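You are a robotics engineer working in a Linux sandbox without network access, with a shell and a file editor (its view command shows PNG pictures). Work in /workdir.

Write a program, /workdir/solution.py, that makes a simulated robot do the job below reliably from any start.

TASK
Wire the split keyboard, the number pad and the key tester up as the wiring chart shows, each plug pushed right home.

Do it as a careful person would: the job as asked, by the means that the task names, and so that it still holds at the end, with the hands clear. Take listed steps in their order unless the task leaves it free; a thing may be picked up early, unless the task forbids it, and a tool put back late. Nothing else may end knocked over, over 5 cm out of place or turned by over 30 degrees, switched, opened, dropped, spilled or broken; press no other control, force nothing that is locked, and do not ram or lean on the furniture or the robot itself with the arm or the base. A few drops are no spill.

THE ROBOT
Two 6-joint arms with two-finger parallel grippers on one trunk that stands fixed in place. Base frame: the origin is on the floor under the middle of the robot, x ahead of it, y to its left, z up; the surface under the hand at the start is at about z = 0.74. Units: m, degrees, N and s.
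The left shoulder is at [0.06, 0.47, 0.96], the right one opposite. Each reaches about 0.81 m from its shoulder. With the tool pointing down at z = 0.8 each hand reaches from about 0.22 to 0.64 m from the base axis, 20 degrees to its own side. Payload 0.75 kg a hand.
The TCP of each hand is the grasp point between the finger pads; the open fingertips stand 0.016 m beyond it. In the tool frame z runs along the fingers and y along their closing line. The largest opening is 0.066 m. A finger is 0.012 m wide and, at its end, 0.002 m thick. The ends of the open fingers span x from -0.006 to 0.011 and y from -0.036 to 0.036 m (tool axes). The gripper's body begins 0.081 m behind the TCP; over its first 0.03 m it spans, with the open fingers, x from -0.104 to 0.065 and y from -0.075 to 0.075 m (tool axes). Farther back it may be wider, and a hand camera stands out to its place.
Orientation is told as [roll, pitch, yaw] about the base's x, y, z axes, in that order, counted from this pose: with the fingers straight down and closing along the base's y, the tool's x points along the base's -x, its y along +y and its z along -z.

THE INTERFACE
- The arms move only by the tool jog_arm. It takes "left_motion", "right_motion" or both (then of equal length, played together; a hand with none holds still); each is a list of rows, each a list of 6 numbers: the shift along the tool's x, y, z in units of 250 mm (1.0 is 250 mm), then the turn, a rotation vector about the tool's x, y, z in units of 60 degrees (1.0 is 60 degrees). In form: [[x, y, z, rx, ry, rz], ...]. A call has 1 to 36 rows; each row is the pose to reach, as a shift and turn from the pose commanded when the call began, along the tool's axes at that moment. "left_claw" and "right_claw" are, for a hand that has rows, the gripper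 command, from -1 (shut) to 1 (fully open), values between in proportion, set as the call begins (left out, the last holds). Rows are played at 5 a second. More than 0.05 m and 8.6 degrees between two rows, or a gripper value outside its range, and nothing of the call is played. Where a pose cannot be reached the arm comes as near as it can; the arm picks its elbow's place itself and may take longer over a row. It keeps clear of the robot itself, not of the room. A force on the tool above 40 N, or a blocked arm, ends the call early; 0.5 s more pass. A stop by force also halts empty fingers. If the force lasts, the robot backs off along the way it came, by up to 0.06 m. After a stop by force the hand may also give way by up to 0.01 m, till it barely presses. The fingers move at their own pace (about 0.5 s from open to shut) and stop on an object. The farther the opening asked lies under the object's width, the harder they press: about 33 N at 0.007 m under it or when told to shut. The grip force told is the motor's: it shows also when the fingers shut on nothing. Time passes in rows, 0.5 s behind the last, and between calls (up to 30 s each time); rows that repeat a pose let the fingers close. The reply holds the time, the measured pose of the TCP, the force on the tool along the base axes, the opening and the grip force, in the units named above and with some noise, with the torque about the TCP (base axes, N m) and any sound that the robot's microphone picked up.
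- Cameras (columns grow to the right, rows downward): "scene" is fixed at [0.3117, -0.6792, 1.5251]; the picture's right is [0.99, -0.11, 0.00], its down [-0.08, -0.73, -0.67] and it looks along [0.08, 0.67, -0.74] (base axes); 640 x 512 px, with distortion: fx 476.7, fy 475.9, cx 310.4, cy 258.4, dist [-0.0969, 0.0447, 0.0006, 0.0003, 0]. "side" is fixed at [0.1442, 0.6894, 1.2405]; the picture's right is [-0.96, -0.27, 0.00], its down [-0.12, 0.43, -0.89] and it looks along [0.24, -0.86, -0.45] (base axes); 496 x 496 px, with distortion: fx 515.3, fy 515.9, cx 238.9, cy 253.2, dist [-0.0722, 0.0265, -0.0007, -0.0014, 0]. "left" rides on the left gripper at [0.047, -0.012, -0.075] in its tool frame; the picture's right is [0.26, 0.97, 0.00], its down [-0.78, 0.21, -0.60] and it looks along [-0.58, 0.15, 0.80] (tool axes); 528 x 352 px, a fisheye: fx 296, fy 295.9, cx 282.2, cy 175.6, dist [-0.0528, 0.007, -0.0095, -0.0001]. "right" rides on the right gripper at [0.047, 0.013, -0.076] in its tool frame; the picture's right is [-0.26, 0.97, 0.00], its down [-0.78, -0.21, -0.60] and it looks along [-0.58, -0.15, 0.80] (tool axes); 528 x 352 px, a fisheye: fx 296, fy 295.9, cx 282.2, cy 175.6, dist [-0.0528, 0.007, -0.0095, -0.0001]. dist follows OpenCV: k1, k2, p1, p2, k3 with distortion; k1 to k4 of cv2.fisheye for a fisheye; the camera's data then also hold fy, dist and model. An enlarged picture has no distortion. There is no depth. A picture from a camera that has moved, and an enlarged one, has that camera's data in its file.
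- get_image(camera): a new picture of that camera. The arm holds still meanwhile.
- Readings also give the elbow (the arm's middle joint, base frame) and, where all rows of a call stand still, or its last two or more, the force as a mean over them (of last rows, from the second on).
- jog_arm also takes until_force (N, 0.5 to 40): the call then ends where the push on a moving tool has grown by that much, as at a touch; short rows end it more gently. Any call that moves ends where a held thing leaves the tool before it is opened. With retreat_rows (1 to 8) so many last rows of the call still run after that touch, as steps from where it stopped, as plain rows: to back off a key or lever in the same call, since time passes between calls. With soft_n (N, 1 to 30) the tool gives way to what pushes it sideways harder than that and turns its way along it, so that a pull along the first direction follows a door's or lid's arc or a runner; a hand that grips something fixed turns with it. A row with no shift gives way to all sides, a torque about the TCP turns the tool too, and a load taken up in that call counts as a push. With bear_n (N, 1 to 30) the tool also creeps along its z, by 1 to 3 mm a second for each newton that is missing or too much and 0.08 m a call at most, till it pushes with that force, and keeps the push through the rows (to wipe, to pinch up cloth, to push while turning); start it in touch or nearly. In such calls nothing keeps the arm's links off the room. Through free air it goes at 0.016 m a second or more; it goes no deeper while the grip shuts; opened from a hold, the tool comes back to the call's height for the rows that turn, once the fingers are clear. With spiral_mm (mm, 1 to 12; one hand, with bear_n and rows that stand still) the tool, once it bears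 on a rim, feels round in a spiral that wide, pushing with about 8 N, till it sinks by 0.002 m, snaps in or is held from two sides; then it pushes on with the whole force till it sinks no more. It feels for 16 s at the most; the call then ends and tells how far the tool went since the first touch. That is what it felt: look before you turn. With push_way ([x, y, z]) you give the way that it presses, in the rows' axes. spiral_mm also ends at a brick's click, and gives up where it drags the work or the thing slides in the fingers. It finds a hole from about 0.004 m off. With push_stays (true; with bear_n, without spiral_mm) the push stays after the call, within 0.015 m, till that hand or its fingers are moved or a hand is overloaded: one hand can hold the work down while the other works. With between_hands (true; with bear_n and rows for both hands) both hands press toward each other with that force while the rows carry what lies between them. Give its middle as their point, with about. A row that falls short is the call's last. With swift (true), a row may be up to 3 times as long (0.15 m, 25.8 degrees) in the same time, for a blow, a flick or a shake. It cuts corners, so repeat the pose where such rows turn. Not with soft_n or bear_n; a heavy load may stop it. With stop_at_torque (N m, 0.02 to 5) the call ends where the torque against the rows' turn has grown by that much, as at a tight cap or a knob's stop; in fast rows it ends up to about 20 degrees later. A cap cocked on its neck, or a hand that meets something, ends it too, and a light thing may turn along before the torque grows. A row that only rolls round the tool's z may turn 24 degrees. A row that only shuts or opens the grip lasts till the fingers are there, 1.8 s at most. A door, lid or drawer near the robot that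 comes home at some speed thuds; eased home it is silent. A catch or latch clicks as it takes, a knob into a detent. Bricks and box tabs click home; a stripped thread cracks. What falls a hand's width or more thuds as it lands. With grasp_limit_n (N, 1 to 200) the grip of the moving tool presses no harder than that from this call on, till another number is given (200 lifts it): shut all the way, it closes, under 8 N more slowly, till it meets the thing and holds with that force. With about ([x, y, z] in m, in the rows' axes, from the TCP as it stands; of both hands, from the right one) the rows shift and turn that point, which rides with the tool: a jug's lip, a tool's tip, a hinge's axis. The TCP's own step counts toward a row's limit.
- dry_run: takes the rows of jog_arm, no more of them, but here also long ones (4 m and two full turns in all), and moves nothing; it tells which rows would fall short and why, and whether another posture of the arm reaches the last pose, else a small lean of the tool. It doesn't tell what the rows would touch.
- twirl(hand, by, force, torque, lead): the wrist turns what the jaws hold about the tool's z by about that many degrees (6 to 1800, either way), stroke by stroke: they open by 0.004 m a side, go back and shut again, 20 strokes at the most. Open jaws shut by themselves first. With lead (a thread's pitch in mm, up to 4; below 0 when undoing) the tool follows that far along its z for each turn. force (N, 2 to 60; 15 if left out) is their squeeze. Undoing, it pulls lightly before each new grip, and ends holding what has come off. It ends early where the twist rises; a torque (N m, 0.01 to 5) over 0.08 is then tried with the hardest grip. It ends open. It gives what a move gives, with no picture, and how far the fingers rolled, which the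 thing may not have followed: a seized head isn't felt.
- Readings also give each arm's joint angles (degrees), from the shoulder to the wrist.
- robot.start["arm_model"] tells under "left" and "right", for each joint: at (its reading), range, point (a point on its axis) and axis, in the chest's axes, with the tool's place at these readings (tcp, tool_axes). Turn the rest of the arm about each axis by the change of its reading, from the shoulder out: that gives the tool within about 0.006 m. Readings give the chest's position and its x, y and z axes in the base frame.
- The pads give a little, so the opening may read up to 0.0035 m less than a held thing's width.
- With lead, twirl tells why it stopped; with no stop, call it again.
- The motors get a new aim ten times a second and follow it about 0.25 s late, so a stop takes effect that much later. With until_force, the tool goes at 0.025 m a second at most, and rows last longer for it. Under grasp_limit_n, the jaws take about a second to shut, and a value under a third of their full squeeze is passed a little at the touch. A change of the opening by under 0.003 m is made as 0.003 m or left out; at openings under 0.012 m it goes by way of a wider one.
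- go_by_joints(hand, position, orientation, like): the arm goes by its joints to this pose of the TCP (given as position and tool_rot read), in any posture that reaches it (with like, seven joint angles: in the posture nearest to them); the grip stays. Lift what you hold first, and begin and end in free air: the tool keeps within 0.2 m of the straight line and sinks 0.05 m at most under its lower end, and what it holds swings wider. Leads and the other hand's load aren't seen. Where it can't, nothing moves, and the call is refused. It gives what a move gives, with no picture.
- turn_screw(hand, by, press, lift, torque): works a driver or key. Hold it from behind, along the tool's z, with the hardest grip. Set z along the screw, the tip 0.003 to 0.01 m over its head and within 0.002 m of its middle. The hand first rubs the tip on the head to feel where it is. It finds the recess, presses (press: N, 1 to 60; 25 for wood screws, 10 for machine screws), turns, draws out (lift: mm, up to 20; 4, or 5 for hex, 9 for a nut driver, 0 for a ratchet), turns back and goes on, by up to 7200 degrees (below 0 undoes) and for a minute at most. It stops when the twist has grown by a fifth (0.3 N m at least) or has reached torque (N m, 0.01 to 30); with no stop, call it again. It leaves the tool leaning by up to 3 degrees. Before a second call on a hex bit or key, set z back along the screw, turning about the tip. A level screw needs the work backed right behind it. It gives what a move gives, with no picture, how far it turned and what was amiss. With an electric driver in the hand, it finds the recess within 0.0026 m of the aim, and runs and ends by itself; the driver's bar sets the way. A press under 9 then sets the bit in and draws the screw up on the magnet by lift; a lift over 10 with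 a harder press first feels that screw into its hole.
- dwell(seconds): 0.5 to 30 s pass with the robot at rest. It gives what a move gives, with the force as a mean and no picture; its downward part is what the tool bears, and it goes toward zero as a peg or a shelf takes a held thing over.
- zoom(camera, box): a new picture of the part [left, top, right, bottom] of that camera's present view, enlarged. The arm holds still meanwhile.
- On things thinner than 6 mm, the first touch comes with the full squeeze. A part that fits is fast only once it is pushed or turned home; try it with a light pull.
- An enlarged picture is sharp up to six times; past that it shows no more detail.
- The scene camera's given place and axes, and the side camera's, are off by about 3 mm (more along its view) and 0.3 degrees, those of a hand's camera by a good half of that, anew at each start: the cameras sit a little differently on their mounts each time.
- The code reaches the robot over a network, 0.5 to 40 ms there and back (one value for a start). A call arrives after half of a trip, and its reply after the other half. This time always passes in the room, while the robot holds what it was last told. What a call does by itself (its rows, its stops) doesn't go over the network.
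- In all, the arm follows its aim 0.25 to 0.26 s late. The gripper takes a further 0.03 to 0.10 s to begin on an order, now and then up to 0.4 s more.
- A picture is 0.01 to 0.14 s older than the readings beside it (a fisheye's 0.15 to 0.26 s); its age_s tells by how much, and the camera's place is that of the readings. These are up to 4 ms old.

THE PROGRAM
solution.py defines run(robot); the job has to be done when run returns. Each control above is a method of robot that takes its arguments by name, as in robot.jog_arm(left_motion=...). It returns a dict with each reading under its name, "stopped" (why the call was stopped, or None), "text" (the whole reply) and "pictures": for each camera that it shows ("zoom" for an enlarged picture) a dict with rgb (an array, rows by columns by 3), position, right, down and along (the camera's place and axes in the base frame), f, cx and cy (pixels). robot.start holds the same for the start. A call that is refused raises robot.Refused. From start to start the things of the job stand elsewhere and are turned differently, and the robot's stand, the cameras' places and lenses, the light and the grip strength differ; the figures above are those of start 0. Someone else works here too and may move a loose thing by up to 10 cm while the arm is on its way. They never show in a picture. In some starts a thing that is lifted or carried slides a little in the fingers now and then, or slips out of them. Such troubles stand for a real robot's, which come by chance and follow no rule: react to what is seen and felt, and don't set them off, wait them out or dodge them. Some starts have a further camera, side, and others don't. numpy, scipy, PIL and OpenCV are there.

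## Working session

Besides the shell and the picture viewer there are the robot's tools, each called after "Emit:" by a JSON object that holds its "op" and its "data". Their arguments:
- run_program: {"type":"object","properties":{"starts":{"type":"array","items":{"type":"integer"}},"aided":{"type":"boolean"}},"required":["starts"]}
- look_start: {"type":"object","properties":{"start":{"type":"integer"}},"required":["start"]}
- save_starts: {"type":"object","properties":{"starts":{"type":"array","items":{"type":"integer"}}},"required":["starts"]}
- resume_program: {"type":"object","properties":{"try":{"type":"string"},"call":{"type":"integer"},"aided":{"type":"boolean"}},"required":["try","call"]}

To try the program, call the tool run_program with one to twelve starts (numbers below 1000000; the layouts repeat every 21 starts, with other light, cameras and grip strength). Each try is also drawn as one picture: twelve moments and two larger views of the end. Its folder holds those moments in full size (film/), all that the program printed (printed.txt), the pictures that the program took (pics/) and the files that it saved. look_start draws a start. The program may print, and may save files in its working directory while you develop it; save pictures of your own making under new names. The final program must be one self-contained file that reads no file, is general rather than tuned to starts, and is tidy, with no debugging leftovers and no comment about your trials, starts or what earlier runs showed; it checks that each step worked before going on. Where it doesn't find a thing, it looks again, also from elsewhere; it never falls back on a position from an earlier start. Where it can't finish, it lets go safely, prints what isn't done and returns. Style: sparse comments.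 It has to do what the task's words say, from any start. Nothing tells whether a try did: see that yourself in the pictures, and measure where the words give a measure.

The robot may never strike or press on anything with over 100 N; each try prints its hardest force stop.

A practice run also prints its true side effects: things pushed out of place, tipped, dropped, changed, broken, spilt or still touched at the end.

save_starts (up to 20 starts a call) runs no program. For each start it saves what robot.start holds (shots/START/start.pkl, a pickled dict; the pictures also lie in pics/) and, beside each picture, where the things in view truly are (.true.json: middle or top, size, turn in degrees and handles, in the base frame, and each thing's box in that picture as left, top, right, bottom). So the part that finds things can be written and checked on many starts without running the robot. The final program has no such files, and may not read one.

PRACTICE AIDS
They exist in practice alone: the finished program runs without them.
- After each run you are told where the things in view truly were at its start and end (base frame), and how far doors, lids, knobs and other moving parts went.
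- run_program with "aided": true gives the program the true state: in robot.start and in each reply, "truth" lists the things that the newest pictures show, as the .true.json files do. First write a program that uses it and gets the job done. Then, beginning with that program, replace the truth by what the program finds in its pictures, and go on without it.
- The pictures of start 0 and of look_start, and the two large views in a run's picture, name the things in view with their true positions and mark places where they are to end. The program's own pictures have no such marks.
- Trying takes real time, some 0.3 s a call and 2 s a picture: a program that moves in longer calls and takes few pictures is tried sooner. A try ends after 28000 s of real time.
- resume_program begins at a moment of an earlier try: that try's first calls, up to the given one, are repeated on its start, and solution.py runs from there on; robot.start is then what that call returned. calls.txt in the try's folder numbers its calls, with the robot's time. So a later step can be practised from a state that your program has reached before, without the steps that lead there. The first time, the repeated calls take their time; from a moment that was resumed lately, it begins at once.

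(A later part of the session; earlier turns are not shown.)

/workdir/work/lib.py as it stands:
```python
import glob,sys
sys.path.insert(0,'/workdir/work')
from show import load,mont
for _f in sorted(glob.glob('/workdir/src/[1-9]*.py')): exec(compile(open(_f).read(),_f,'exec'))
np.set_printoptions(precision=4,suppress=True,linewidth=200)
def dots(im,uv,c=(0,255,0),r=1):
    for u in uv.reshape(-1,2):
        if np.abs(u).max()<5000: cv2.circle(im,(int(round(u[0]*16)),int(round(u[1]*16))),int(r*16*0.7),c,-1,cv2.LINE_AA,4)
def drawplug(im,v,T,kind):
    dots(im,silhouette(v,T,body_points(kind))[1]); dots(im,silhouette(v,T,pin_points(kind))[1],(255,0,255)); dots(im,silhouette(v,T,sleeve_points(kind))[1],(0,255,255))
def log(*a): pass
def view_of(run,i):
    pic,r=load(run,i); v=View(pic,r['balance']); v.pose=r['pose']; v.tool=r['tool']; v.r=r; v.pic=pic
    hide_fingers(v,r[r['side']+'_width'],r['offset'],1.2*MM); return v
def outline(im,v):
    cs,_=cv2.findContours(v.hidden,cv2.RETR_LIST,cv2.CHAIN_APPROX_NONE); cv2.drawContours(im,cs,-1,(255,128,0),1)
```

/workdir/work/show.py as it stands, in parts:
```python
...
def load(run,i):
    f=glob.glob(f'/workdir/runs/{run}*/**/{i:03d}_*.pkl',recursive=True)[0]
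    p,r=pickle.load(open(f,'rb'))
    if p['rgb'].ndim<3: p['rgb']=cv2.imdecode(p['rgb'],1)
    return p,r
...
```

```bash
cd /workdir; sed -n 560,1063p src/60_job.py
```

```text
        return arm.value('width') + PAD_GIVE

    def grasp(self, arm, plug, pitch, flipped=False):
        """Closes the fingers on a plug. Tells whether they hold it by its sides, and whether a cable lies across it."""
        width = BODIES[plug.kind][1] * MM
        opening = width + 0.009
        strands = find_strands(plug, self.hover(arm, plug, grasp_of(plug.kind, pitch, flipped)))
        roll = angles(plug.pose)[0]
        clearance = -1.0 if abs(roll) > 15 else 4.3 if self.fumbles[plug.sort] % 2 else 1.2
        grasp = grasp_of(plug.kind, pitch, flipped, clearance * MM)
        offset, caught = landing(grasp, opening, strands)
        log('  strands', len(strands), offset * 1e3, caught, angles(plug.pose))
        if caught > 200 and self.fumbles[plug.sort] in (0, 1, 4, 5):
            self.fumbles[plug.sort] |= 1
            raise self.fumble(plug, 'lies under a cable')
        goal = stance(plug) @ grasp
        floor = carry(plug.pose, body_points(plug.kind))[:, 2].min() + (clearance - 0.5) * MM
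        goal = goal @ shift(z=min(0, carry(goal, hand_points(opening))[:, 2].min() - floor))
        start = shift(*level(plug.pose)[:3, 0] * offset) @ goal
        held = self.close_on(arm, goal if self.obstructed(start, opening) else start, goal, opening)
        square = -1.0 < (held - width) / MM < 0.6
        if not square and (abs(roll) < 15 or not 0.007 < held < width + 0.003):
            self.let_go(arm)
            raise self.fumble(plug, 'was not gripped cleanly')
        plug.in_hand = inv(arm.pose()) @ stance(plug)
        plug.in_hand[1, 3] = arm.finger_offset
        if not square:
            # Held on edge: it is to be let go a little above the table, rolled back or, the next time, rolled on.
            self.on_edge[plug.sort] += 1
            plug.in_hand = plug.in_hand @ inv(frame(euler(38 * np.sign(roll) * (-1)**self.on_edge[plug.sort]), 0.012 * UP))
        across = (np.abs(strands - [-0.004, 0, 0.008]) < [0.02, 0.003, 0.006]).all(1).sum()
        log('  across', across)
        return square, offset < -MM or across > 20

    def lift(self, arm, plug, back):
        """Draws what is held back along the table and raises it."""
        start = shift(*back + 0.004 * UP) @ arm.pose()
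        arm.step(shift(-0.008, 0, max(0.016, CARRY_HEIGHT - 0.004 - plug.pose[2, 3])) @ start,
                 [start] if norm(back) else [], force=NO_FORCE, pace=0.015)
        if not arm.anchored:
            arm.anchor(shift(z=0.02) @ arm.reading())

    def pick(self, arm, plug, socket, pitch, flipped=False):
        square, from_under = self.grasp(arm, plug, pitch, flipped)
        self.held, self.fumbles[plug.sort], self.misses = (arm, plug, socket), 0, []
        self.lift(arm, plug, level(plug.pose)[:3, 0] * -0.04 * from_under)
        return square

    def crowding(self, place, colour):
        """How much cable lies about a place; that of the given colour counts less."""
        return sum((0.3 if other == colour else 1) * np.exp(-(((marks - place[:2]) / [0.035, 0.028])**2).sum(1)).sum()
                   for other, marks in self.clutter) / 12

    def before_row(self, place, margin=0.0):
        """Whether a place lies on the table in front of the devices."""
        left, right = self.sockets[0].pose[1, 3] + 0.02, self.sockets[-1].pose[1, 3] - 0.1
        return place[0] > 0.22 - margin and right - margin < place[1] < left + margin

    def has_slack(self, socket, place, run):
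        """Whether the cord, at this run from the socket's plug, can be at a place without pulling at its other end."""
        twin = self.twin(socket)
        return twin.state == EMPTY or norm(carry(twin.pose, [-0.04, 0, 0]) - place) < LENGTHS[socket.colour] - run - 0.05

    def pulls(self, floor, plug, socket):
        """Ways to pull a plug away by its cord, as (cost, frame on the cord, shift), the best first."""
        start, pulls = plug.middle(), []
        runs, twin = floor.runs_from(plug.colour, start), self.twin(socket)
        root = carry(twin.pose, [-0.04, 0, 0])
        tether = floor.runs_from(plug.colour, root) + (twin.state == EMPTY)
        for crowd, T in floor.pinches(plug.colour, (runs > 0.04) & (runs < 0.2)):
            run, leash = floor.at(runs, T[:3, 3]), floor.at(tether, T[:3, 3])
            for length, yaw in product((0.05, 0.08, 0.11), range(70, 291, 22)):
                way = length * euler(yaw=yaw)[:, 0]
                end = T[:3, 3] + way
                slack = self.has_slack(socket, end, run) and norm(end - root) < leash
                if slack and norm(start - end) > run + 0.03 and self.before_row(end):
                    rest = end + run * unit(start - end)
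                    cost = (crowd / 6 + 12 * run + 8 * length + self.crowding(rest, plug.colour)
                            + 80 * max(0, rest[0] + 0.07 - socket.pose[0, 3]) + 8 * abs(rest[1] - socket.pose[1, 3]))
                    pulls.append((cost, T, way))
        return sorted(pulls, key=lambda pull: pull[0])

    def pinch_at(self, arm, T):
        """What it costs to take a cord at T, and the tool's pose for it."""
        turns = [tool_axes(pitch, heading(T) + yaw) for pitch, yaw in product((0, -12, -24), (0, 180))]
        tools = [frame(R, T[:3, 3] - R @ [2.5 * MM, 0, 16 * MM] - MM * UP) for R in turns]
        costs = [self.hold_cost(arm, tool, 0.02) + k / 10 for k, tool in enumerate(tools)]
        return min(costs), tools[np.argmin(costs)]

    def plan_pull(self, arm, plug, socket):
        start = plug.middle()
        for aside in np.roll([0, -0.06, 0.06], socket.tries):
            view = self.overview(arm, [0.33, start[1] + aside, TABLE + 0.22], box_points(shift(*start), -200, 20, 140, 0))
            floor = Floor(view, start[:2] - [0.24, 0.2], start[:2] + [0.04, 0.2], TABLE + 3 * MM)
            for _, T, way in self.pulls(floor, plug, socket)[:90:3]:
                strain, tool = self.pinch_at(arm, T)
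                if strain + arm.strain(shift(*way) @ tool) < 8:
                    log('  pull', T[:3, 3] * 1e3, heading(T), way * 1e3)
                    return tool, way
        raise Setback(f'the {plug.colour} cord cannot be taken')

    def pinch(self, arm, tool):
        """Shuts the fingers ever lower, as a cord may lie well above the table; tells whether they hold just that."""
        for up in (0.016, 0.008, 0):
            held = self.close_on(arm, shift(z=up) @ tool, shift(z=up) @ tool, 0.02)
            if held > 0.002:
                return held < 0.006
        return False

    def drag(self, plug, socket):
        """Pulls a plug out of a tight place by its cord."""
        log('DRAG', plug.colour)
        arm = self.arms[int(plug.middle()[1] + 0.03 * (-1)**socket.tries < 0)]
        self.fumbles[plug.sort] += 1
        self.misses.append((plug.colour, plug.middle()))
        tool, way = self.plan_pull(arm, plug, socket)
        for back in (0.08, 0.045):
            place = carry(tool, [0, 0, 0.016])
            self.travel(arm, tool @ shift(z=-back))
            floor = Floor(self.look(arm, box_points(shift(*place), -45, 45, 45, 0)), place[:2] - 0.06, place[:2] + 0.06,
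                          TABLE + 3 * MM)
            pinches = list(floor.pinches(plug.colour, norm(floor.points - place[:2], axis=-1) < 0.03))
            if not pinches:
                raise Setback(f'the {plug.colour} cord is not where it was')
            _, tool = self.pinch_at(arm, min(pinches, key=lambda pinch: pinch[0] + norm(pinch[1][:3, 3] - place) / MM)[1])
        if not self.pinch(arm, tool):
            self.let_go(arm)
            raise Setback(f'the {plug.colour} cord was not gripped cleanly')
        start = shift(z=0.012) @ arm.pose()
        arm.step(shift(*way - 0.006 * UP) @ start, [start, shift(*way) @ start], force=NO_FORCE, pace=0.008)
        # The cord may have bowed up over the hand, so that goes back the way it came before it rises.
        self.let_go(arm, 0.02)
        arm.step(shift(*-0.7 * way + 0.02 * UP) @ arm.pose(), force=NO_FORCE, rest=0, pace=0.015)
        self.fumbles[plug.sort] = self.fumbles[plug.sort] // 4 * 4 + 4

    def sight(self, arm, plug, socket=None, search=7):
        """Measures the plug in the fingers, and the socket through the gap between them."""
        if arm.value('width') < 0.005:
            self.let_go(arm)
            raise Setback(f'the {plug.colour} plug slipped out')
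        H = plug.in_hand
        points = box_points(arm.pose() @ H, -34, PINS[plug.kind][0], 8, 5)
        view = self.look(arm, np.vstack([points, box_points(socket.pose, 0, 0, 8, 9)]) if socket else points)
        yaw = 180 * (H[0, 0] > 0)
        flat = frame(FINGERS_DOWN @ euler(0, np.degrees(np.arctan2(H[2, 0], abs(H[0, 0]))), yaw), H[:3, 3])
        pivot = shift(*carry(inv(flat), PAD))
        starts = [view.tool @ flat @ pivot @ frame(euler(0, tilt), [x * MM, 0, z * MM]) @ inv(pivot) for x, z, tilt in SLIPS]
        P, share = best_fit(view, starts, plug.sort, spread(3, [1, 8, 1]), 2.5)
        log('  hand', (inv(view.tool) @ P)[:3, 3] * 1e3, angles(FINGERS_DOWN @ (inv(view.tool) @ P)[:3, :3]), '%.2f' % share)
        if share < 0.4:
            raise Setback(f'the {plug.colour} plug does not sit in the fingers')
        plug.in_hand = H = inv(view.tool) @ P
        arm.finger_offset = float(np.clip(H[1, 3], -0.003, 0.003))
        if not socket:
            return False
        hide_fingers(view, arm.value('width'), arm.finger_offset, 0.4 * MM)
        view.hide(view.pixels(body_points(plug.kind), P), 0.5 * view.scale(P))
        if socket.tries < 4 and -9 < self.tip(arm, plug, socket)[0] / MM < -2 and snagged(view, P, plug.kind):
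            raise Setback(f'a cord hangs on the {plug.colour} plug')
        view.hide(view.pixels(pin_points(plug.kind), P), 0.5 * view.scale(P))
        for score, S in search_face(view, socket.pose, [socket.kind], search, search, (0,), 0.2)[:2]:
            S, share = fit_socket(view, S, socket.kind, spread(2.5, [0.5, 0.3, 1.5]), 1.0)
            log('  sock', (inv(socket.pose) @ S)[:3, 3] * 1e3, '%.2f %.2f' % (score, share), np.array(likeness(view, S, socket.kind)) * 100, 'TIP', carry(inv(S) @ P, [socket.pin, 0, 0]) * 1e3, angles(inv(S) @ P))
            if share > 0.7 and score > 0.6:
                socket.pose = S
                return True
        return False

    def put_down(self, wish=None):
        """Lays the held plug on the table, where it can be taken up again, and lets go."""
        arm, plug, socket = self.held
        plug.pose = arm.pose() @ plug.in_hand
        spot = self.free_spot(arm, plug, socket, wish)
        if spot is None:
            spot = shift(0, 0, TABLE + 0.006 - plug.pose[2, 3]) @ shift(-0.03) @ plug.pose
        log('  lay', spot[:3, 3] * 1e3, heading(spot))
        tool = spot @ inv(plug.in_hand)
        arm.step(shift(z=0.003) @ tool, [shift(-0.012, 0, 0.01) @ arm.pose(), shift(z=CARRY_HEIGHT - spot[2, 3]) @ tool],
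                 force=NO_FORCE, pace=0.02)
        plug.pose = spot
        self.let_go(arm)

    def let_go(self, arm, height=0.035):
        arm.grip(min(arm.value('width') + 0.011, WIDE_OPEN))
        self.held = None
        arm.step(shift(-0.003, 0, height) @ arm.pose(), force=NO_FORCE, rest=0, pace=0.015)

    # Plugging in

    def tip(self, arm, plug, socket):
        """The pin's tip in the socket's frame."""
        return carry(inv(socket.pose) @ arm.pose() @ plug.in_hand, [socket.pin, 0, 0])

    def tool_for(self, plug, socket, depth):
        return socket.pose @ shift(depth - socket.pin) @ inv(plug.in_hand)

    def check_hold(self, arm, plug, socket):
        tool = self.tool_for(plug, socket, socket.pin)
        x, _, z = carry(inv(socket.face()) @ tool, hand_points(arm.value('width'))).T
        overlap = SOCKET_HEIGHTS[plug.kind] + BODIES[plug.kind][2] / 2 * MM - z.min()
        meets = (x > -0.001) & (z < (DEVICES[socket.device][1] + 10) * MM)
        if arm.strain(tool, 0.5) == np.inf or z.min() < 0.002 or meets.any() or overlap < (2.5 - 0.5 * socket.tries) * MM:
            raise Setback(f'the {plug.colour} plug sits badly in the fingers')

    def line_up(self, arm, plug, socket):
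        """Brings the pin up to the hole, once the socket has shown past the plug."""
        seen = self.sight(arm, plug, socket, 10)
        for depth in (-0.013, -0.03, -0.02, -0.013):
            self.check_hold(arm, plug, socket)
            arm.step(self.tool_for(plug, socket, depth))
            seen = self.sight(arm, plug, socket, 7 if seen else 14) or seen
            if seen and depth == -0.013:
                break
        if not seen and socket.tries < 2:
            raise Setback(f'{socket.name} does not show past the plug')
        arm.step(self.tool_for(plug, socket, -0.009))
        for depth in (-6.5, -4.5, -3.5, -3, -2.5):
            arm.nudge(carry(plug.in_hand, [socket.pin, 0, 0]), carry(socket.pose, [depth * MM, 0, 0]), learn=depth < -4)
            if depth in (-6.5, -3.5):
                self.sight(arm, plug, socket, 3)
            tip = self.tip(arm, plug, socket)
            log('  glide', depth, tip * 1e3)
            if depth > -5 and np.abs(tip[1:]).max() < 0.8 * MM:
                break
        arm.nudge(carry(plug.in_hand, [socket.pin, 0, 0]), carry(socket.pose, [1.0 * MM, 0, 0]), learn=False)

    def snapped(self):
        return self.rig.snaps > self.snaps

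    def enter(self, arm, plug, socket):
        """Steers the pin over the plate under a light push till it sinks in; gives that push, or None."""
        push, aside, depth = 0.0, np.zeros(2), -np.inf
        for _ in range(14):
            if self.snapped():
                break
            self.sight(arm, plug)
            reached = self.tip(arm, plug, socket)[0]
            if push > 4 and reached < min(-0.7, depth + 0.3) * MM:
                # The pin bears on the plate, so that is nearer along the line of sight than it looked.
                ray = (socket.pose - arm.pose() @ arm.camera)[:3, 3]
                socket.pose = shift(*ray * reached / (ray @ socket.pose[:3, 0])) @ socket.pose
                log('  nearer', reached * 1e3)
                push = 3.0
            depth, *miss = self.tip(arm, plug, socket) / MM
            log('  enter %.0f' % push, aside, np.r_[depth, miss], np.array(arm.value('contact_force')))
            off = np.abs(miss)
            if push > 11 or (depth > 1.0 and off.max() < 3):
                return push
            if off.max() > 5:
                break
            aside = np.where(off > 0.5, aside * (aside * miss < 0) - np.clip(0.5 * np.array(miss), -1, 1), aside / 2)
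            aside = np.clip(aside, [-6, -4], [6, 4])
            push = 3.0 if push < 3 or off.max() > 1.9 else push + (3.0 if off.max() < 1.2 else 1.2)
            arm.step(self.tool_for(plug, socket, (depth + 1.5) * MM), force=socket.pose[:3, :3] @ np.r_[push, aside])
        return push if self.snapped() else None

    def press(self, arm, plug, socket, push):
        """Pushes straight in, ever harder, till the plug snaps, and then once more."""
        stops = 0
        for force in [force for force in (7, 11, 15, 18, 21, 24, 27, 30) if force > push]:
            depth, snapped = self.tip(arm, plug, socket)[0], self.snapped()
            if depth > socket.pin + 3 * MM or (force > 18 and depth < 0.5 * MM and not snapped):
                break
            push = min(push + 3, 30) if snapped else force
            goal = self.tool_for(plug, socket, depth + (0.7 if snapped else 1.5) * MM)
            stops += not arm.step(goal, force=push * socket.pose[:3, 0])
            log('    push', push, self.tip(arm, plug, socket) * 1e3, angles(inv(socket.pose) @ arm.pose() @ plug.in_hand), np.array(arm.value('contact_force')))
            if snapped or stops == 2:
                break
        snapped = self.snapped()
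        log('  pressed', '%d' % push, self.tip(arm, plug, socket) * 1e3, int(snapped))
        arm.step(arm.pose(), force=NO_FORCE, rest=1)
        if not snapped:
            self.sight(arm, plug, socket, 4)
        socket.shortfall = 0.0 if snapped else max(0.0, socket.pin - self.tip(arm, plug, socket)[0])
        socket.state = HOME if snapped else STARTED if socket.shortfall < socket.pin - 2 * MM else EMPTY

    def insert(self, arm, plug, socket):
        self.sight(arm, plug)
        self.check_hold(arm, plug, socket)
        before = self.tool_for(plug, socket, -0.022)
        above = shift(-0.008, 0, CARRY_HEIGHT - TABLE - SOCKET_HEIGHTS[socket.kind]) @ before
        if not arm.step(before, [above], pace=0.025):
            raise Setback('the hand was stopped on its way')
        self.snaps = self.rig.snaps
        for _ in range(4):
            self.line_up(arm, plug, socket)
            push = self.enter(arm, plug, socket)
            if push is not None:
                self.press(arm, plug, socket, push)
            if socket.state != EMPTY:
                return self.let_go(arm)
            log('  missed')
            arm.step(shift(*socket.pose[:3, 0] * -0.016) @ arm.pose(), force=NO_FORCE)
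        raise Setback(f'the plug did not go into {socket.name}')

    def push_again(self, socket):
        """Takes hold of a plug that stands out of its socket and pushes it home."""
        log('JOB again', socket.name, socket.shortfall * 1e3)
        socket.pushes += 1
        _, arm, pitch = min(self.ways(socket), key=lambda way: way[0])
        plug = Plug(*socket.sort, socket.pose @ shift(-socket.shortfall), 3)
        try:
            grasp = grasp_of(plug.kind, pitch)
            self.hover(arm, plug, grasp)
            goal = stance(plug) @ grasp
            self.close_on(arm, goal, goal, BODIES[plug.kind][1] * MM + 0.009)
            plug.in_hand = inv(arm.pose()) @ stance(plug)
            self.sight(arm, plug)
            socket.pose[:3, 3] = carry(arm.pose() @ plug.in_hand, [socket.shortfall, 0, 0])
            self.snaps = self.rig.snaps
            if socket.pushes == 3 and socket.shortfall > 1.5 * MM:
                self.take_out(arm, plug, socket)
            else:
                self.press(arm, plug, socket, 0)
        finally:
            self.let_go(arm)
            self.examine(socket)

    def take_out(self, arm, plug, socket):
        """Draws a plug that will not go home out of its socket, to begin anew."""
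        arm.step(self.tool_for(plug, socket, -0.02), force=-4 * socket.pose[:3, 0], pace=0.004)
        socket.state, self.held = EMPTY, (arm, plug, socket)
        self.put_down()

    # Planning

    def hold_cost(self, arm, tool, opening):
        return np.inf if self.obstructed(tool, opening) else arm.strain(tool) + 0.3 * arm.strain(shift(z=0.04) @ tool)

    def grasp_cost(self, arm, pose, kind, pitch, flipped=False):
        return self.hold_cost(arm, level(pose) @ grasp_of(kind, pitch, flipped), BODIES[kind][1] * MM + 0.009)

    def ways(self, socket):
        """The arms and pitches that can push a plug into this socket, as (cost, arm, pitch)."""
        liked, ways = -16 + (0, -6, 5)[socket.tries % 3], []
        for arm, pitch in product(self.arms, PITCHES):
            strain, steeper = (arm.strain(socket.pose @ grasp_of(socket.kind, pitch + more), 0.5) for more in (0, 2.5))
            cost = strain + 5 * (steeper == np.inf) + ((pitch - liked) / 14)**2 + max(0, -32 - pitch) / 3
            if cost < np.inf:
                ways.append((cost, arm, pitch))
        if not ways:
            raise Setback(f'{socket.name} is out of reach')
        least = min(way[0] for way in ways)
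        return [(cost - least, arm, pitch) for cost, arm, pitch in ways]

    def best_way(self, pose, socket, ways):
        return min(((cost + self.grasp_cost(arm, pose, socket.kind, pitch), arm, pitch) for cost, arm, pitch in ways),
                   key=lambda way: way[0])

    def free_spot(self, arm, plug, socket, wish):
        """A clear place to lay a held plug down, from which it can be plugged in; in the lane of wish, if there is one."""
        front = min(other.pose[0, 3] for other in self.sockets)
        ways, here, facing, spots = self.ways(socket), plug.middle(), heading(plug.pose), []
        yaws = (0, -40, 40) if abs(facing) < 90 else np.sign(facing) * np.array([0, 40, 80, 120])
        lanes = here[1] + np.arange(-0.2, 0.201, 0.02) if wish is None else [wish[1]]
        for back, lane, yaw in product((0.045, 0.07, 0.095, 0.12), lanes, yaws):
            middle = np.array([front - back - 0.013, lane, TABLE + BODIES[plug.kind][2] / 2 * MM])
            spot = frame(euler(yaw=yaw), middle) @ shift(0.013)
            detour = 5 * norm(middle - here) if wish is None else 40 * abs(middle[0] - wish[0])
            cost = (detour + 12 * abs(middle[1] - socket.pose[1, 3]) + abs(yaw) / 20
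                    + min(self.crowding(middle, plug.colour), 6)
                    + 4 * any(blocks(spot, other) for other in self.having(EMPTY)))
            if self.before_row(middle) and self.has_slack(socket, carry(spot, [-0.04, 0, 0]), 0.027):
                spots.append((cost, spot))
        best = (np.inf, None)
        for cost, spot in sorted(spots, key=lambda item: item[0]):
            if cost < best[0]:
                cost += self.hold_cost(arm, spot @ inv(plug.in_hand), BODIES[plug.kind][1] * MM + 0.011)
            if cost < best[0]:
                cost += 2 * np.mean([min(self.best_way(spot @ frame(euler(yaw=swing)), socket, ways)[0], 8)
                                     for swing in (0, -25, 25)])
                best = min(best, (cost, spot), key=lambda item: item[0])
        return best[1]

    def shift_plug(self, plug, socket, aside):
        """Moves a plug to a better place on the table; by the shift aside, where that is given."""
        holds = [(self.grasp_cost(arm, plug.pose, plug.kind, pitch, flipped) + ((pitch + 16) / 16)**2 + 3 * flipped,
                  k, pitch, flipped) for k, arm in enumerate(self.arms) for pitch in PITCHES for flipped in (False, True)]
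        if min(holds)[0] == np.inf or self.fumbles[plug.sort] % 4 == 2:
            return self.drag(plug, socket)
        _, k, pitch, flipped = min(holds)
        log('SHIFT', plug.colour, k, pitch, flipped)
        self.pick(self.arms[k], plug, socket, pitch, flipped)
        self.put_down(None if aside is None else plug.middle() + aside)

    def twin(self, socket):
        return next(other for other in self.sockets if other.colour == socket.colour and other is not socket)

    def jobs(self):
        """The empty sockets, each with its loose plug."""
        jobs = []
        for socket in self.having(EMPTY):
            mates = [plug for plug in self.loose if plug.sort == socket.sort and all(plug is not job[1] for job in jobs)]
            side = (socket.pose - self.twin(socket).pose)[1, 3]
            if mates:
                jobs.append((socket, max(mates, key=lambda plug: plug.middle()[1] * side)))
        if not jobs:
            raise Setback('no loose plug was found')
        return jobs

    def uppers(self, pair):
        """The upper one of two cables at each crossing seen, the foremost first."""
        return tuple(upper for _, upper, lower in sorted(self.crossings, reverse=True) if {upper, lower} == pair)

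    def twist_of(self, order, pair):
        """How two cables are twisted: as their crossings show, or else as they were laid."""
        lanes, laid = order.lanes(order.start), self.twists[pair]
        if order.rank(lanes, pair) % 2 == 0:
            seen = self.uppers(pair)
            return laid if len(laid) == len(set(laid)) == 2 else seen[:1] + seen[-1:]
        ends = [k for colour in pair for k in order.ends[colour]]
        if not self.uppers(pair) and len(laid) % 2 == 0 and any(order.start[k] for k in ends):
            y = np.median([lanes[k] for k in ends])
            view = self.overview(self.arms[int(y < 0)], [0.31, y, TABLE + 0.22],
                                 box_points(shift(0.3, y, TABLE), -120, 120, 110, 0), 20)
            self.crossings += Floor(view, (0.16, y - 0.15), (0.46, y + 0.15), TABLE + 4 * MM).crossings()
        return self.uppers(pair)[:1] or (laid if len(laid) % 2 else (None,))

    def next_move(self, jobs):
        order = Order(self.sockets, jobs)
        twists = {pair: self.twist_of(order, pair) for pair in self.twists}
        log('  order', ' '.join(''.join(sorted(c[0] for c in p)) + ':' + ''.join(str(c)[0] for c in t) for p, t in twists.items() if t), np.array(order.lanes(order.start)) * 1e3, 'seen', ' '.join('%s>%s%d' % (a[0], b[0], x * 1e3) for x, a, b in self.crossings))
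        *move, self.twists = order.best(twists)[0]
        return move

    def plug_next(self):
        self.sweep()
        jobs = self.jobs()
        socket, plug, aside = self.next_move(jobs)
        cost, arm, pitch = self.best_way(plug.pose, socket, self.ways(socket))
        blockers = [job for job in jobs if job[1] is not plug and blocks(job[1].pose, socket)]
        log('JOB', socket.name, plug.pose[:3, 3] * 1e3, angles(plug.pose), '%.2f' % plug.quality, arm.side, pitch, '%.1f' % cost, len(blockers))
        socket.tries += 1
        if aside is not None or blockers or cost > 6 + socket.tries or self.fumbles[plug.sort] % 4 == 2:
            socket.detours += aside is not None
            its_socket, in_the_way = blockers[0] if blockers and aside is None else (socket, plug)
            self.shift_plug(in_the_way, its_socket, aside)
            socket.tries -= 1
            return
        self.locate(arm, socket, pitch)
        if socket.device in self.squared:
            if not self.pick(arm, plug, socket, pitch):
                return self.put_down()
            self.insert(arm, plug, socket)
            self.loose.remove(plug)
            self.examine(socket)

    def advance(self):
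        """Does the next step; True once every plug has been seen home."""
        if not self.sockets[0].colour:
            self.study_chart()
        if not self.surveyed:
            self.survey()
        for device in DEVICES:
            empty = [socket for socket in self.having(EMPTY) if socket.device == device]
            if empty and device not in self.squared:
                self.square(min(empty, key=lambda socket: abs(socket.offset)))
        started = [socket for socket in self.having(STARTED) if socket.pushes < 5]
        if self.rig.pops > self.pops or not (started or self.having(EMPTY)):
            for socket in self.having(STARTED, HOME):
                if self.examine(socket) is None:
                    socket.state = STARTED
            self.pops = self.rig.pops
            return not self.having(EMPTY) and all(socket.pushes >= 5 for socket in self.having(STARTED))
        if started:
            self.push_again(started[0])
        else:
            self.plug_next()
        return False

    def attempt(self, step, *arguments):
        """What a step gives, or None where it went wrong."""
        try:
            return step(*arguments)
        except (Setback, self.rig.robot.Refused, ValueError, cv2.error) as trouble:
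            self.trouble = trouble
            log('SETBACK' if isinstance(trouble, Setback) else 'ERROR ' + __import__('traceback').format_exc(), trouble)
            return None

    def free_hand(self):
        if self.held:
            self.attempt(self.put_down)
        if self.held:
            self.attempt(self.let_go, self.held[0])

    def run(self):
        for self.rounds in range(48):
            done = self.attempt(self.advance)
            self.free_hand()
            if done:
                break
        for arm in self.arms:
            self.attempt(self.park, arm)


def run(robot):
    wiring = Wiring(robot)
    wiring.run()
    undone = wiring.having(EMPTY, STARTED)
    for socket in undone:
        print(f'Not done: no plug is home in {socket.name}.')
    if undone and wiring.trouble:
        print(f'Last trouble: {wiring.trouble}.')
```

```bash
cd /workdir; ls runs | tail -12; grep -E "^  (order|plan)|JOB|SETBACK|SHIFT|DRAG|STOP" runs/039_start63/log.txt | cut -c1-220 | head -60
```

```text
038_start55
038_start57
038_start61
038_start64
038_start68
038_start83
039_start63
039_start67
039_start76
039_start77
039_start78
039_start95
  order ry:y [158. 58.5 -21.6 199.4 100.8 -219.4 -295.6 -392.8] seen y>r278
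  plan 13.6 381 yc rT ya rR bc ba gm gs
JOB number pad USB [412.1 98.6 740.4] [-0.3 0.6 -9.7] 2.74 left -32 1.8 0
  order ry:yy [154.1 53.7 -26.3 187.4 -20.6 -220. -296.2 -393.8] seen y>r329 y>r383 y>r325
  plan 8.8 84 rT ya rR bc ba gm gs
JOB power pack OUT [417.4 155.2 739.6] [0.9 3.2 4.9] 2.50 left -16 0.0 0
  order ry:yy [243.5 50.3 -29. 278.8 -20.6 -220.7 -296.7 -388.1] seen y>r420 y>r422
  plan 2.8 20 bc rR ya ba gm gs
JOB main half USB [407.7 -219.8 738.2] [-4.1 -0.2 3.9] 2.62 right -16 0.0 0
  order ry:yy [243.5 50.6 -32.5 278.8 -20.6 -126.4 -290.9 -386.5] seen y>r419 y>r422
  plan 2.3 21 gm gs rR ya ba
JOB main half LINK [403.6 -287.4 739.2] [-4.5 1.4 15.8] 2.63 right -8 0.3 0
  order ry:yy [243.5 50.5 -32.4 278.6 -20.6 -126.3 -201.3 -378. ] seen y>r420 y>r423
  plan 1.7 9 gs rR ya ba
JOB second half LINK [435.6 -385.5 739.5] [5.6 3. -35.1] 2.60 right -16 0.0 0
  order ry:yy [243.5 50.3 -32.5 278.8 -20.6 -126.3 -201.3 -280.7] seen y>r419 y>r422
  plan 2.0 6 rR ya ba
JOB key tester POWER [433.7 41.7 740.4] [3.1 1.6 -41.3] 2.10 left -16 0.0 0
  order ry:rr [243.5 163.1 -29.4 274.4 -20.6 -126.3 -201.3 -280.7] seen r>y423
  plan 1.0 3 ya ba
JOB key tester USB 2 [471.5 287.3 750.6] [-1.6 0.5 84.1] 2.40 left 0 inf 0
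DRAG yellow
SETBACK the yellow cord cannot be taken
  order ry:rr [243.5 163.1 -29.2 274.8 -20.6 -126.3 -201.3 -280.7] seen r>y423
  plan 3.3 3 ya ba
JOB key tester USB 2 [470.6 287.8 750.3] [-1.6 -0.1 84.4] 2.11 left 0 inf 0
DRAG yellow
SETBACK the yellow cord cannot be taken
  order ry:rr [243.5 163.1 -25.1 269.7 -20.6 -126.3 -201.3 -280.7] seen r>y423 r>y424
  plan 6.8 3 ya ba
JOB key tester USB 2 [472.2 282.6 749.2] [-1.2 1.5 83.6] 1.60 left 0 inf 0
DRAG yellow
SETBACK the yellow cord cannot be taken
  order ry:rr [243.5 163.1 -28.9 274.8 -20.6 -126.3 -201.3 -280.7] seen r>y423 r>y424
  plan 9.1 3 ya ba
JOB key tester USB 2 [471.4 287.7 750.1] [-1.4 0.6 83.9] 1.50 left 0 inf 0
DRAG yellow
SETBACK the yellow cord cannot be taken
  order ry:yr [243.5 163.1 -29.2 274.9 -20.6 -126.3 -201.3 -280.7] seen r>y423 y>r476 r>y424
  plan 18.0 3 ba ya
JOB key tester USB 1 [382.8 -28.7 740.9] [-0.6 3.2 2. ] 2.62 left -16 0.0 0
  order ry:yr by:b [243.5 162.4 121. 271.5 -20.6 -126.3 -201.3 -280.7] seen r>y425 b>y406 y>r477
  plan 26.0 1 ya
JOB key tester USB 2 [475.7 284.5 750.4] [-1.5 1.3 84.1] 2.21 left 0 inf 0
DRAG yellow
SETBACK the yellow cord cannot be taken
  order ry:yr by:b [243.5 162.4 121. 276.1 -20.6 -126.3 -201.3 -280.7] seen r>y424 b>y408
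  plan 28.3 1 ya
JOB key tester USB 2 [473.5 289. 750.2] [-1.5 0.6 83.9] 2.11 left 0 inf 0
DRAG yellow
SETBACK the yellow cord cannot be taken
  order ry:yr by:b [243.5 162.4 121. 271.1 -20.6 -126.3 -201.3 -280.7] seen r>y425 b>y410 b>y405 y>r477 r>y426 b>y409
  plan 31.9 1 ya
JOB key tester USB 2 [475.5 284. 751. ] [-1.3 0.7 84.7] 1.56 left 0 inf 0
DRAG yellow
SETBACK the yellow cord cannot be taken
  order ry:yr by:b [243.5 162.4 121. 360.4 -20.6 -126.3 -201.3 -280.7] seen r>y423 b>y406 y>r477 r>y426 b>y409
  plan 34.5 1 ya
JOB key tester USB 2 [350.2 347.4 753.4] [-4.9 1.5 -90.8] 1.37 left -20 0.0 0
SETBACK the yellow plug was not gripped cleanly
```

```bash
cd /workdir; grep -E "^  (order|plan)|JOB|SETBACK|SHIFT|DRAG|STOP" runs/039_start78/log.txt | cut -c1-220 | head -50; cat work/sheet.py; cat work/t_ord.py
```

```text
  order br:rr by:yy bg:bb [447.3 338.6 102.6 265.1 172.8 -74.9 -114.7 -133.3] seen r>b357 r>b359 r>b355 r>b356 r>b352 r>b354 r>b336 r>b308 y>b362 y>b334 y>b333 y>b338 y>b333 y>b396 y>b334 y>b343 y>b339 y>b343 y>b346 y>b3
  plan 7.9 141 ya rR rT ba>-55 yc ba bc gm
JOB key tester USB 2 [503.3 259.3 739.5] [-1.8 0.2 -26.5] 2.65 left -12 0.1 0
SETBACK the yellow plug lies under a cable
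  order br:rr by:yy bg:b [441.3 334.3 98.4 259.3 168.3 -74.8 -20.9 -113. ] seen r>b360 r>b362 r>b341 r>b326 r>b321 y>b373 y>b344 y>b336 y>b340 y>b343 y>b346 y>b342 y>b345 y>b353 y>b378 y>b379 b>g309 r>b368 y>b484 b>g315 
  plan 9.2 490 rR rT gs gm ba>-55 yc ya ba bc
JOB key tester POWER [465.6 333. 739.2] [4.7 2.2 -5.6] 2.31 left -8 0.6 0
  order br:rr ry:rr by:yy bg:b [433.6 300. 94.4 255. 164.2 -74.9 -20.8 -113.4] seen r>b369 r>b366 r>b358 r>b357 r>b358 r>b358 r>b364 r>b373 r>b374 r>b371 r>b380 r>b375 r>b381 r>b383 r>b388 r>b416 r>y369 y>b372 y>b346 y>b
  plan 7.4 131 rT yc ya gs gm bc ba
JOB power pack OUT [479.1 438. 742.5] [-0. 1.9 20. ] 2.49 left -8 0.4 0
SETBACK the hand was stopped on its way
  order br:rr ry:rr by:yy bg:b [387.1 300. 89.4 247.3 158.4 -74.9 -21. -112.8] seen r>y397 b>g308 r>b460 r>b438 r>b432 r>b405 r>b385 r>b404 y>b359 y>b341 y>b338 y>b335 r>b400 r>b433 r>b442 r>b497 r>b441 r>b448 r>y398 y>b
  plan 5.7 46 yc ya gs gm bc ba
JOB number pad USB [456.7 152.6 741.5] [0.5 0.8 -26.6] 2.63 left -16 0.1 0
SETBACK a cord hangs on the yellow plug
  order br:rr by:y bg:b [387.1 300. 106.3 230. 39. -73.6 -21.2 -113. ] seen y>b343 b>g312 y>b336 r>b430 r>b389 r>b512 b>g317 y>b342 b>g316
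  plan 8.7 128 gs yc>117 gm bc ba>-55 yc ya ba
JOB second half LINK [424.2 -117.5 739.1] [5.3 2.7 -20. ] 2.66 right -16 0.0 0
  order br:rr by:y bg:b [387.1 300. 105.5 228.3 37.7 -85.4 -26.3 -133.6] seen y>b343 b>g342 y>b335 b>g347 r>b403 r>b500 r>b443 r>b477 r>b498 y>b337 y>b345 y>b365 y>b369 y>b369 y>b341
  plan 7.3 41 gm ya yc>117 bc ba>-55 yc ba
JOB main half LINK [467.3 -23.3 740.7] [-4. 3. 13.5] 2.17 right -24 0.0 0
  order br:rr by:y bg:b [387.1 300. 112.2 235.3 44.9 -77.1 -46. -133.6] seen y>b350 b>g388 y>b341 b>g384 r>b401 r>b396 r>b402 r>b518 r>b446 y>b344 y>b366 y>b372 y>b348 b>g387
  plan 8.9 30 ya yc>117 bc ba yc
JOB key tester USB 2 [495.5 241.9 741. ] [-0.9 -0.2 30.1] 2.71 left -20 0.0 0
DRAG yellow
  order br:rr by:yy bg:b [387.1 300. 119.4 119. 33.7 -75.9 -46. -133.6] seen b>g389 y>b392 y>b451 b>g385 r>b506 r>b440 r>b465 r>b492 r>b403 r>b394 y>b458 b>g387
  plan 6.3 8 ba ya yc bc
JOB key tester USB 1 [476.9 120.7 742.2] [-0.2 0.7 5.9] 1.97 left -16 0.0 0
  order by:yy bg:b [387.1 297.8 257.9 188.6 90. -86.7 -46. -133.6] seen y>b418 y>b537 b>g440
  plan 2.5 4 ya yc bc
JOB key tester USB 2 [528.2 175.9 748. ] [1.1 0.7 -102.1] 2.32 left 0 inf 0
DRAG yellow
  order br:rr by:yy bg:b [387.1 297.8 257.9 227.3 148.6 -64.2 -46. -133.6] seen y>b404 b>g445 r>b454 r>b440 r>b489 r>b453 r>b458 r>b445 y>b403 b>g455
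  plan 1.8 3 bc yc ya
JOB main half USB [478. -75.8 737. ] [-0.8 2.7 -62.7] 2.25 left -28 0.4 0
  order by:yy [387.1 297.8 257.9 235.9 161.3 17.2 -62.9 -133.6] seen y>b406
  plan 2.4 2 yc ya
JOB number pad USB [458.3 155.8 741.4] [0.6 2.1 -24.7] 2.61 left -16 0.5 0
SETBACK a cord hangs on the yellow plug
  order by:yy [387.1 297.8 257.9 231.5 89.6 17.2 -62.9 -133.6] seen y>b391 y>b419
  plan 2.4 2 ya yc
JOB key tester USB 2 [483.5 232.4 738.3] [2.1 3.4 3.8] 2.63 left -16 0.2 0
SETBACK the yellow plug slipped out
  order by:yy [387.1 296.1 256.2 231.3 92.3 17.2 -62.9 -133.6] seen y>b412
  plan 4.4 3 ya yc
JOB key tester USB 2 [481.8 231.5 738.8] [2. 2.7 1.1] 2.59 left -12 0.0 0
  order by:yy [387.1 297.7 257.8 214.5 86.5 17.2 -62.9 -133.6] seen y>b398 y>b389
  plan 4.0 1 yc
JOB number pad USB [487.8 86.1 740.1] [2. 1.5 -1.8] 2.60 left -12 0.0 0
SETBACK a cord hangs on the yellow plug
import sys,glob,json,re
from PIL import Image, ImageDraw
import numpy as np
run=sys.argv[1]; a,b=int(sys.argv[2]),int(sys.argv[3]); mode=sys.argv[4] if len(sys.argv)>4 else 'all'
cols=int(sys.argv[5]) if len(sys.argv)>5 else 6
W=int(sys.argv[6]) if len(sys.argv)>6 else 300
fs=sorted(glob.glob(f'/workdir/runs/{run}/pics/*_zoom.png'),key=lambda f:int(f.split('/')[-1].split('_')[0]))
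out=[]
for f in fs:
    n=int(f.split('/')[-1].split('_')[0])
    if not a<=n<=b: continue
    j=json.load(open(f[:-3]+'json'))
    p=j['position']
    if mode=='high' and p[2]<0.98: continue
    if mode=='low' and p[2]>=0.98: continue
    if mode=='mid' and not (p[2]>1.04 and 0.12<p[1]<0.24): continue
    out.append((n,f,p))
step=int(sys.argv[7]) if len(sys.argv)>7 else 1
out=out[::step]
print(len(out),'pics')
rows=(len(out)+cols-1)//cols
im=Image.new('RGB',(cols*W,rows*W))
for i,(n,f,p) in enumerate(out):
    x=Image.open(f).convert('RGB').resize((W,W)).rotate(180)
    x=x.point(lambda v:int(255*(v/255)**0.75))
    ImageDraw.Draw(x).text((4,4),f'{n} {p[0]:.2f},{p[1]:.2f},{p[2]:.2f}',fill=(255,0,255))
    im.paste(x,((i%cols)*W,(i//cols)*W))
im.save('/workdir/work/v.jpg',quality=85)
from t_cr2 import *
import lib,time
out=[]
lib.log=lambda *a: out.append(' '.join(str(x) for x in a))
COLS=['red','red','blue','yellow','yellow','blue','green','green']
def prep(run,sw):
    W=world(run,sw['state'])
    for s,c in zip(W.sockets,COLS):
        s.colour,s.sort,s.tries,s.detours=c,(c,s.kind),0,0
        if sw['first']: s.state=EMPTY
    F={f.pic:f for f in floors(run,sw)}
    W.loose=[]
    for c,k,P,q,pic in sw['loose']:
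        p=Plug(c,k,P,q); p.marks={c:F[pic].points[m][::5] for c,m in F[pic].masks.items()}; W.loose.append(p)
    W.crossings=[c for f in F.values() for c in f.crossings()]
    return W,F
if __name__=='__main__':
  rounds=eval(sys.argv[1])
  for fn in sorted(glob.glob('sw_*.pk'),key=lambda f:int(f[:-3].split('start')[1])%21):
    run=fn[3:-3]; S=pickle.load(open(fn,'rb'))
    L=int(run.split("start")[1])%21
    if len(sys.argv)>2 and L not in eval(sys.argv[2]): continue
    for r in rounds:
        if r>=len(S): break
        W,F=prep(run,S[r])
        W.twists={frozenset(p):() for p in combinations(CABLES,2)}
        if L==2 and r==0: W.crossings+=[(.2,'yellow','red'),(.2,'blue','green')]
        def no(*a): raise KeyError
        W.overview=no
        t=time.time()
        try: W.next_move(W.jobs())
        except KeyError: print(f'L{L} r{r} needs look'); continue
        print(f'L{L} r{r}',out[-2][8:out[-2].index('[')],'|',out[-1].strip(),'%.1fs'%(time.time()-t))
```

```bash
cd /workdir; python3 work/sheet.py 039_start63 0 260 mid 5 380
```

```text
2 pics
```

View /workdir/work/v.jpg

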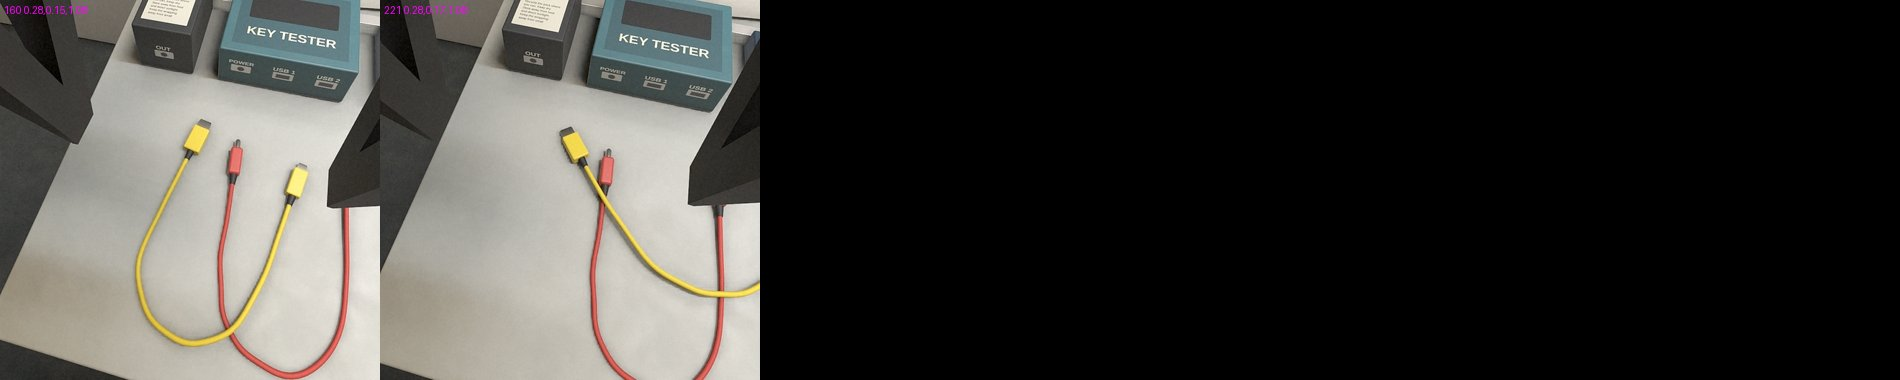

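```bash
cd /workdir; python3 work/sheet.py 039_start63 230 760 high 6 315
```

```text
119 pics
```

View /workdir/work/v.jpg

```text
read_image /workdir/work/v.jpg failed: ret.returncode=1, ret.stderr=b'convert: the picture is 1890x6300 pixels; each side may be at most 4096\n'
```

```bash
cd /workdir; python3 - <<'E'
import glob,json
fs=sorted(glob.glob('runs/039_start63/pics/*_zoom.png'),key=lambda f:int(f.split('/')[-1].split('_')[0]))
for f in fs:
    j=json.load(open(f[:-3]+'json')); p=j['position']; n=int(f.split('/')[-1].split('_')[0])
    if p[2]>0.98 and p[1]>0.1: print(n,'%.2f,%.2f,%.2f'%tuple(p),end=' | ')
E
```

```text
158 0.28,0.33,1.08 | 160 0.28,0.15,1.08 | 221 0.28,0.17,1.08 | 278 0.28,0.19,1.07 | 288 0.28,0.37,1.08 | 290 0.31,0.46,1.01 | 292 0.31,0.28,1.01 | 294 0.30,0.10,1.00 | 348 0.28,0.33,1.08 | 350 0.28,0.15,1.07 | 361 0.31,0.42,1.01 | 363 0.31,0.24,1.01 | 416 0.28,0.35,1.08 | 418 0.28,0.17,1.08 | 429 0.31,0.44,1.01 | 431 0.31,0.26,1.00 | 479 0.28,0.37,1.08 | 481 0.28,0.19,1.07 | 490 0.31,0.46,1.01 | 492 0.31,0.28,1.01 | 495 0.31,0.10,1.00 | 540 0.28,0.33,1.08 | 542 0.28,0.15,1.08 | 546 0.29,0.32,1.04 | 549 0.29,0.26,1.04 | 551 0.29,0.21,1.04 | 553 0.28,0.35,1.08 | 555 0.28,0.17,1.08 | 559 0.29,0.20,1.03 | 561 0.29,0.32,1.04 | 563 0.29,0.27,1.04 | 565 0.28,0.37,1.08 | 567 0.28,0.19,1.08 | 577 0.31,0.46,1.01 | 579 0.31,0.28,1.01 | 581 0.31,0.10,1.00 | 591 0.29,0.26,1.04 | 593 0.29,0.20,1.04 | 595 0.29,0.32,1.04 | 597 0.28,0.33,1.08 | 599 0.28,0.15,1.08 | 609 0.31,0.42,1.01 | 611 0.31,0.24,1.01 | 623 0.29,0.32,1.04 | 625 0.29,0.27,1.04 | 628 0.29,0.21,1.03 | 630 0.28,0.35,1.08 | 632 0.28,0.17,1.07 | 641 0.31,0.44,1.01 | 643 0.30,0.26,1.00 | 695 0.28,0.37,1.08 | 697 0.28,0.19,1.08 | 706 0.31,0.46,1.01 | 708 0.31,0.28,1.01 | 710 0.28,0.20,1.04 | 712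 0.29,0.32,1.04 | 714 0.29,0.26,1.04 | 716 0.28,0.33,1.08 | 720 0.29,0.26,1.03 | 722 0.29,0.21,1.04 | 724 0.29,0.33,1.04 | 727 0.28,0.35,1.08 | 729 0.28,0.17,1.08 | 738 0.31,0.44,1.01 | 740 0.31,0.26,1.00 | 752 0.29,0.32,1.04 | 754 0.29,0.26,1.04 | 756 0.29,0.20,1.04 | 758 0.28,0.37,1.08 | 761 0.28,0.19,1.07 | 770 0.31,0.46,1.01 | 772 0.31,0.28,1.01 | 774 0.31,0.10,1.00 | 807 0.28,0.33,1.08 | 809 0.28,0.15,1.07 | 818 0.31,0.42,1.01 | 820 0.30,0.24,1.00 | 833 0.29,0.29,1.04 | 835 0.29,0.23,1.04 | 837 0.29,0.34,1.03 | 839 0.28,0.35,1.08 | 841 0.28,0.17,1.07 | 850 0.31,0.44,1.01 | 852 0.31,0.26,1.00 | 875 0.28,0.37,1.07 | 877 0.28,0.19,1.07 | 886 0.31,0.46,1.01 | 888 0.31,0.28,1.00 | 890 0.30,0.10,1.00 | 900 0.29,0.30,1.04 | 902 0.29,0.42,1.04 | 904 0.29,0.36,1.04 | 906 0.28,0.33,1.08 | 908 0.28,0.15,1.07 | 918 0.31,0.42,1.01 | 920 0.31,0.24,1.01 | 950 0.28,0.17,1.07 | 
```

```bash
cd /workdir; cat > work/pick.py <<'E'
import sys,glob
from PIL import Image, ImageDraw
run=sys.argv[1]; ns=eval(sys.argv[2]); cols=int(sys.argv[3]); W=int(sys.argv[4])
im=Image.new('RGB',(cols*W,(len(ns)+cols-1)//cols*W))
for i,n in enumerate(ns):
    f=glob.glob(f'/workdir/runs/{run}/pics/{n:03d}_zoom.png')[0]
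    x=Image.open(f).convert('RGB').resize((W,W)).rotate(180).point(lambda v:int(255*(v/255)**0.75))
    ImageDraw.Draw(x).text((4,4),str(n),fill=(255,0,255)); im.paste(x,((i%cols)*W,(i//cols)*W))
im.save('/workdir/work/v.jpg',quality=85)
E
python3 work/pick.py 039_start63 "[278,288,292,481,542,540,549,697,758,839,875,950]" 4 420
```

```text
(no output)
```

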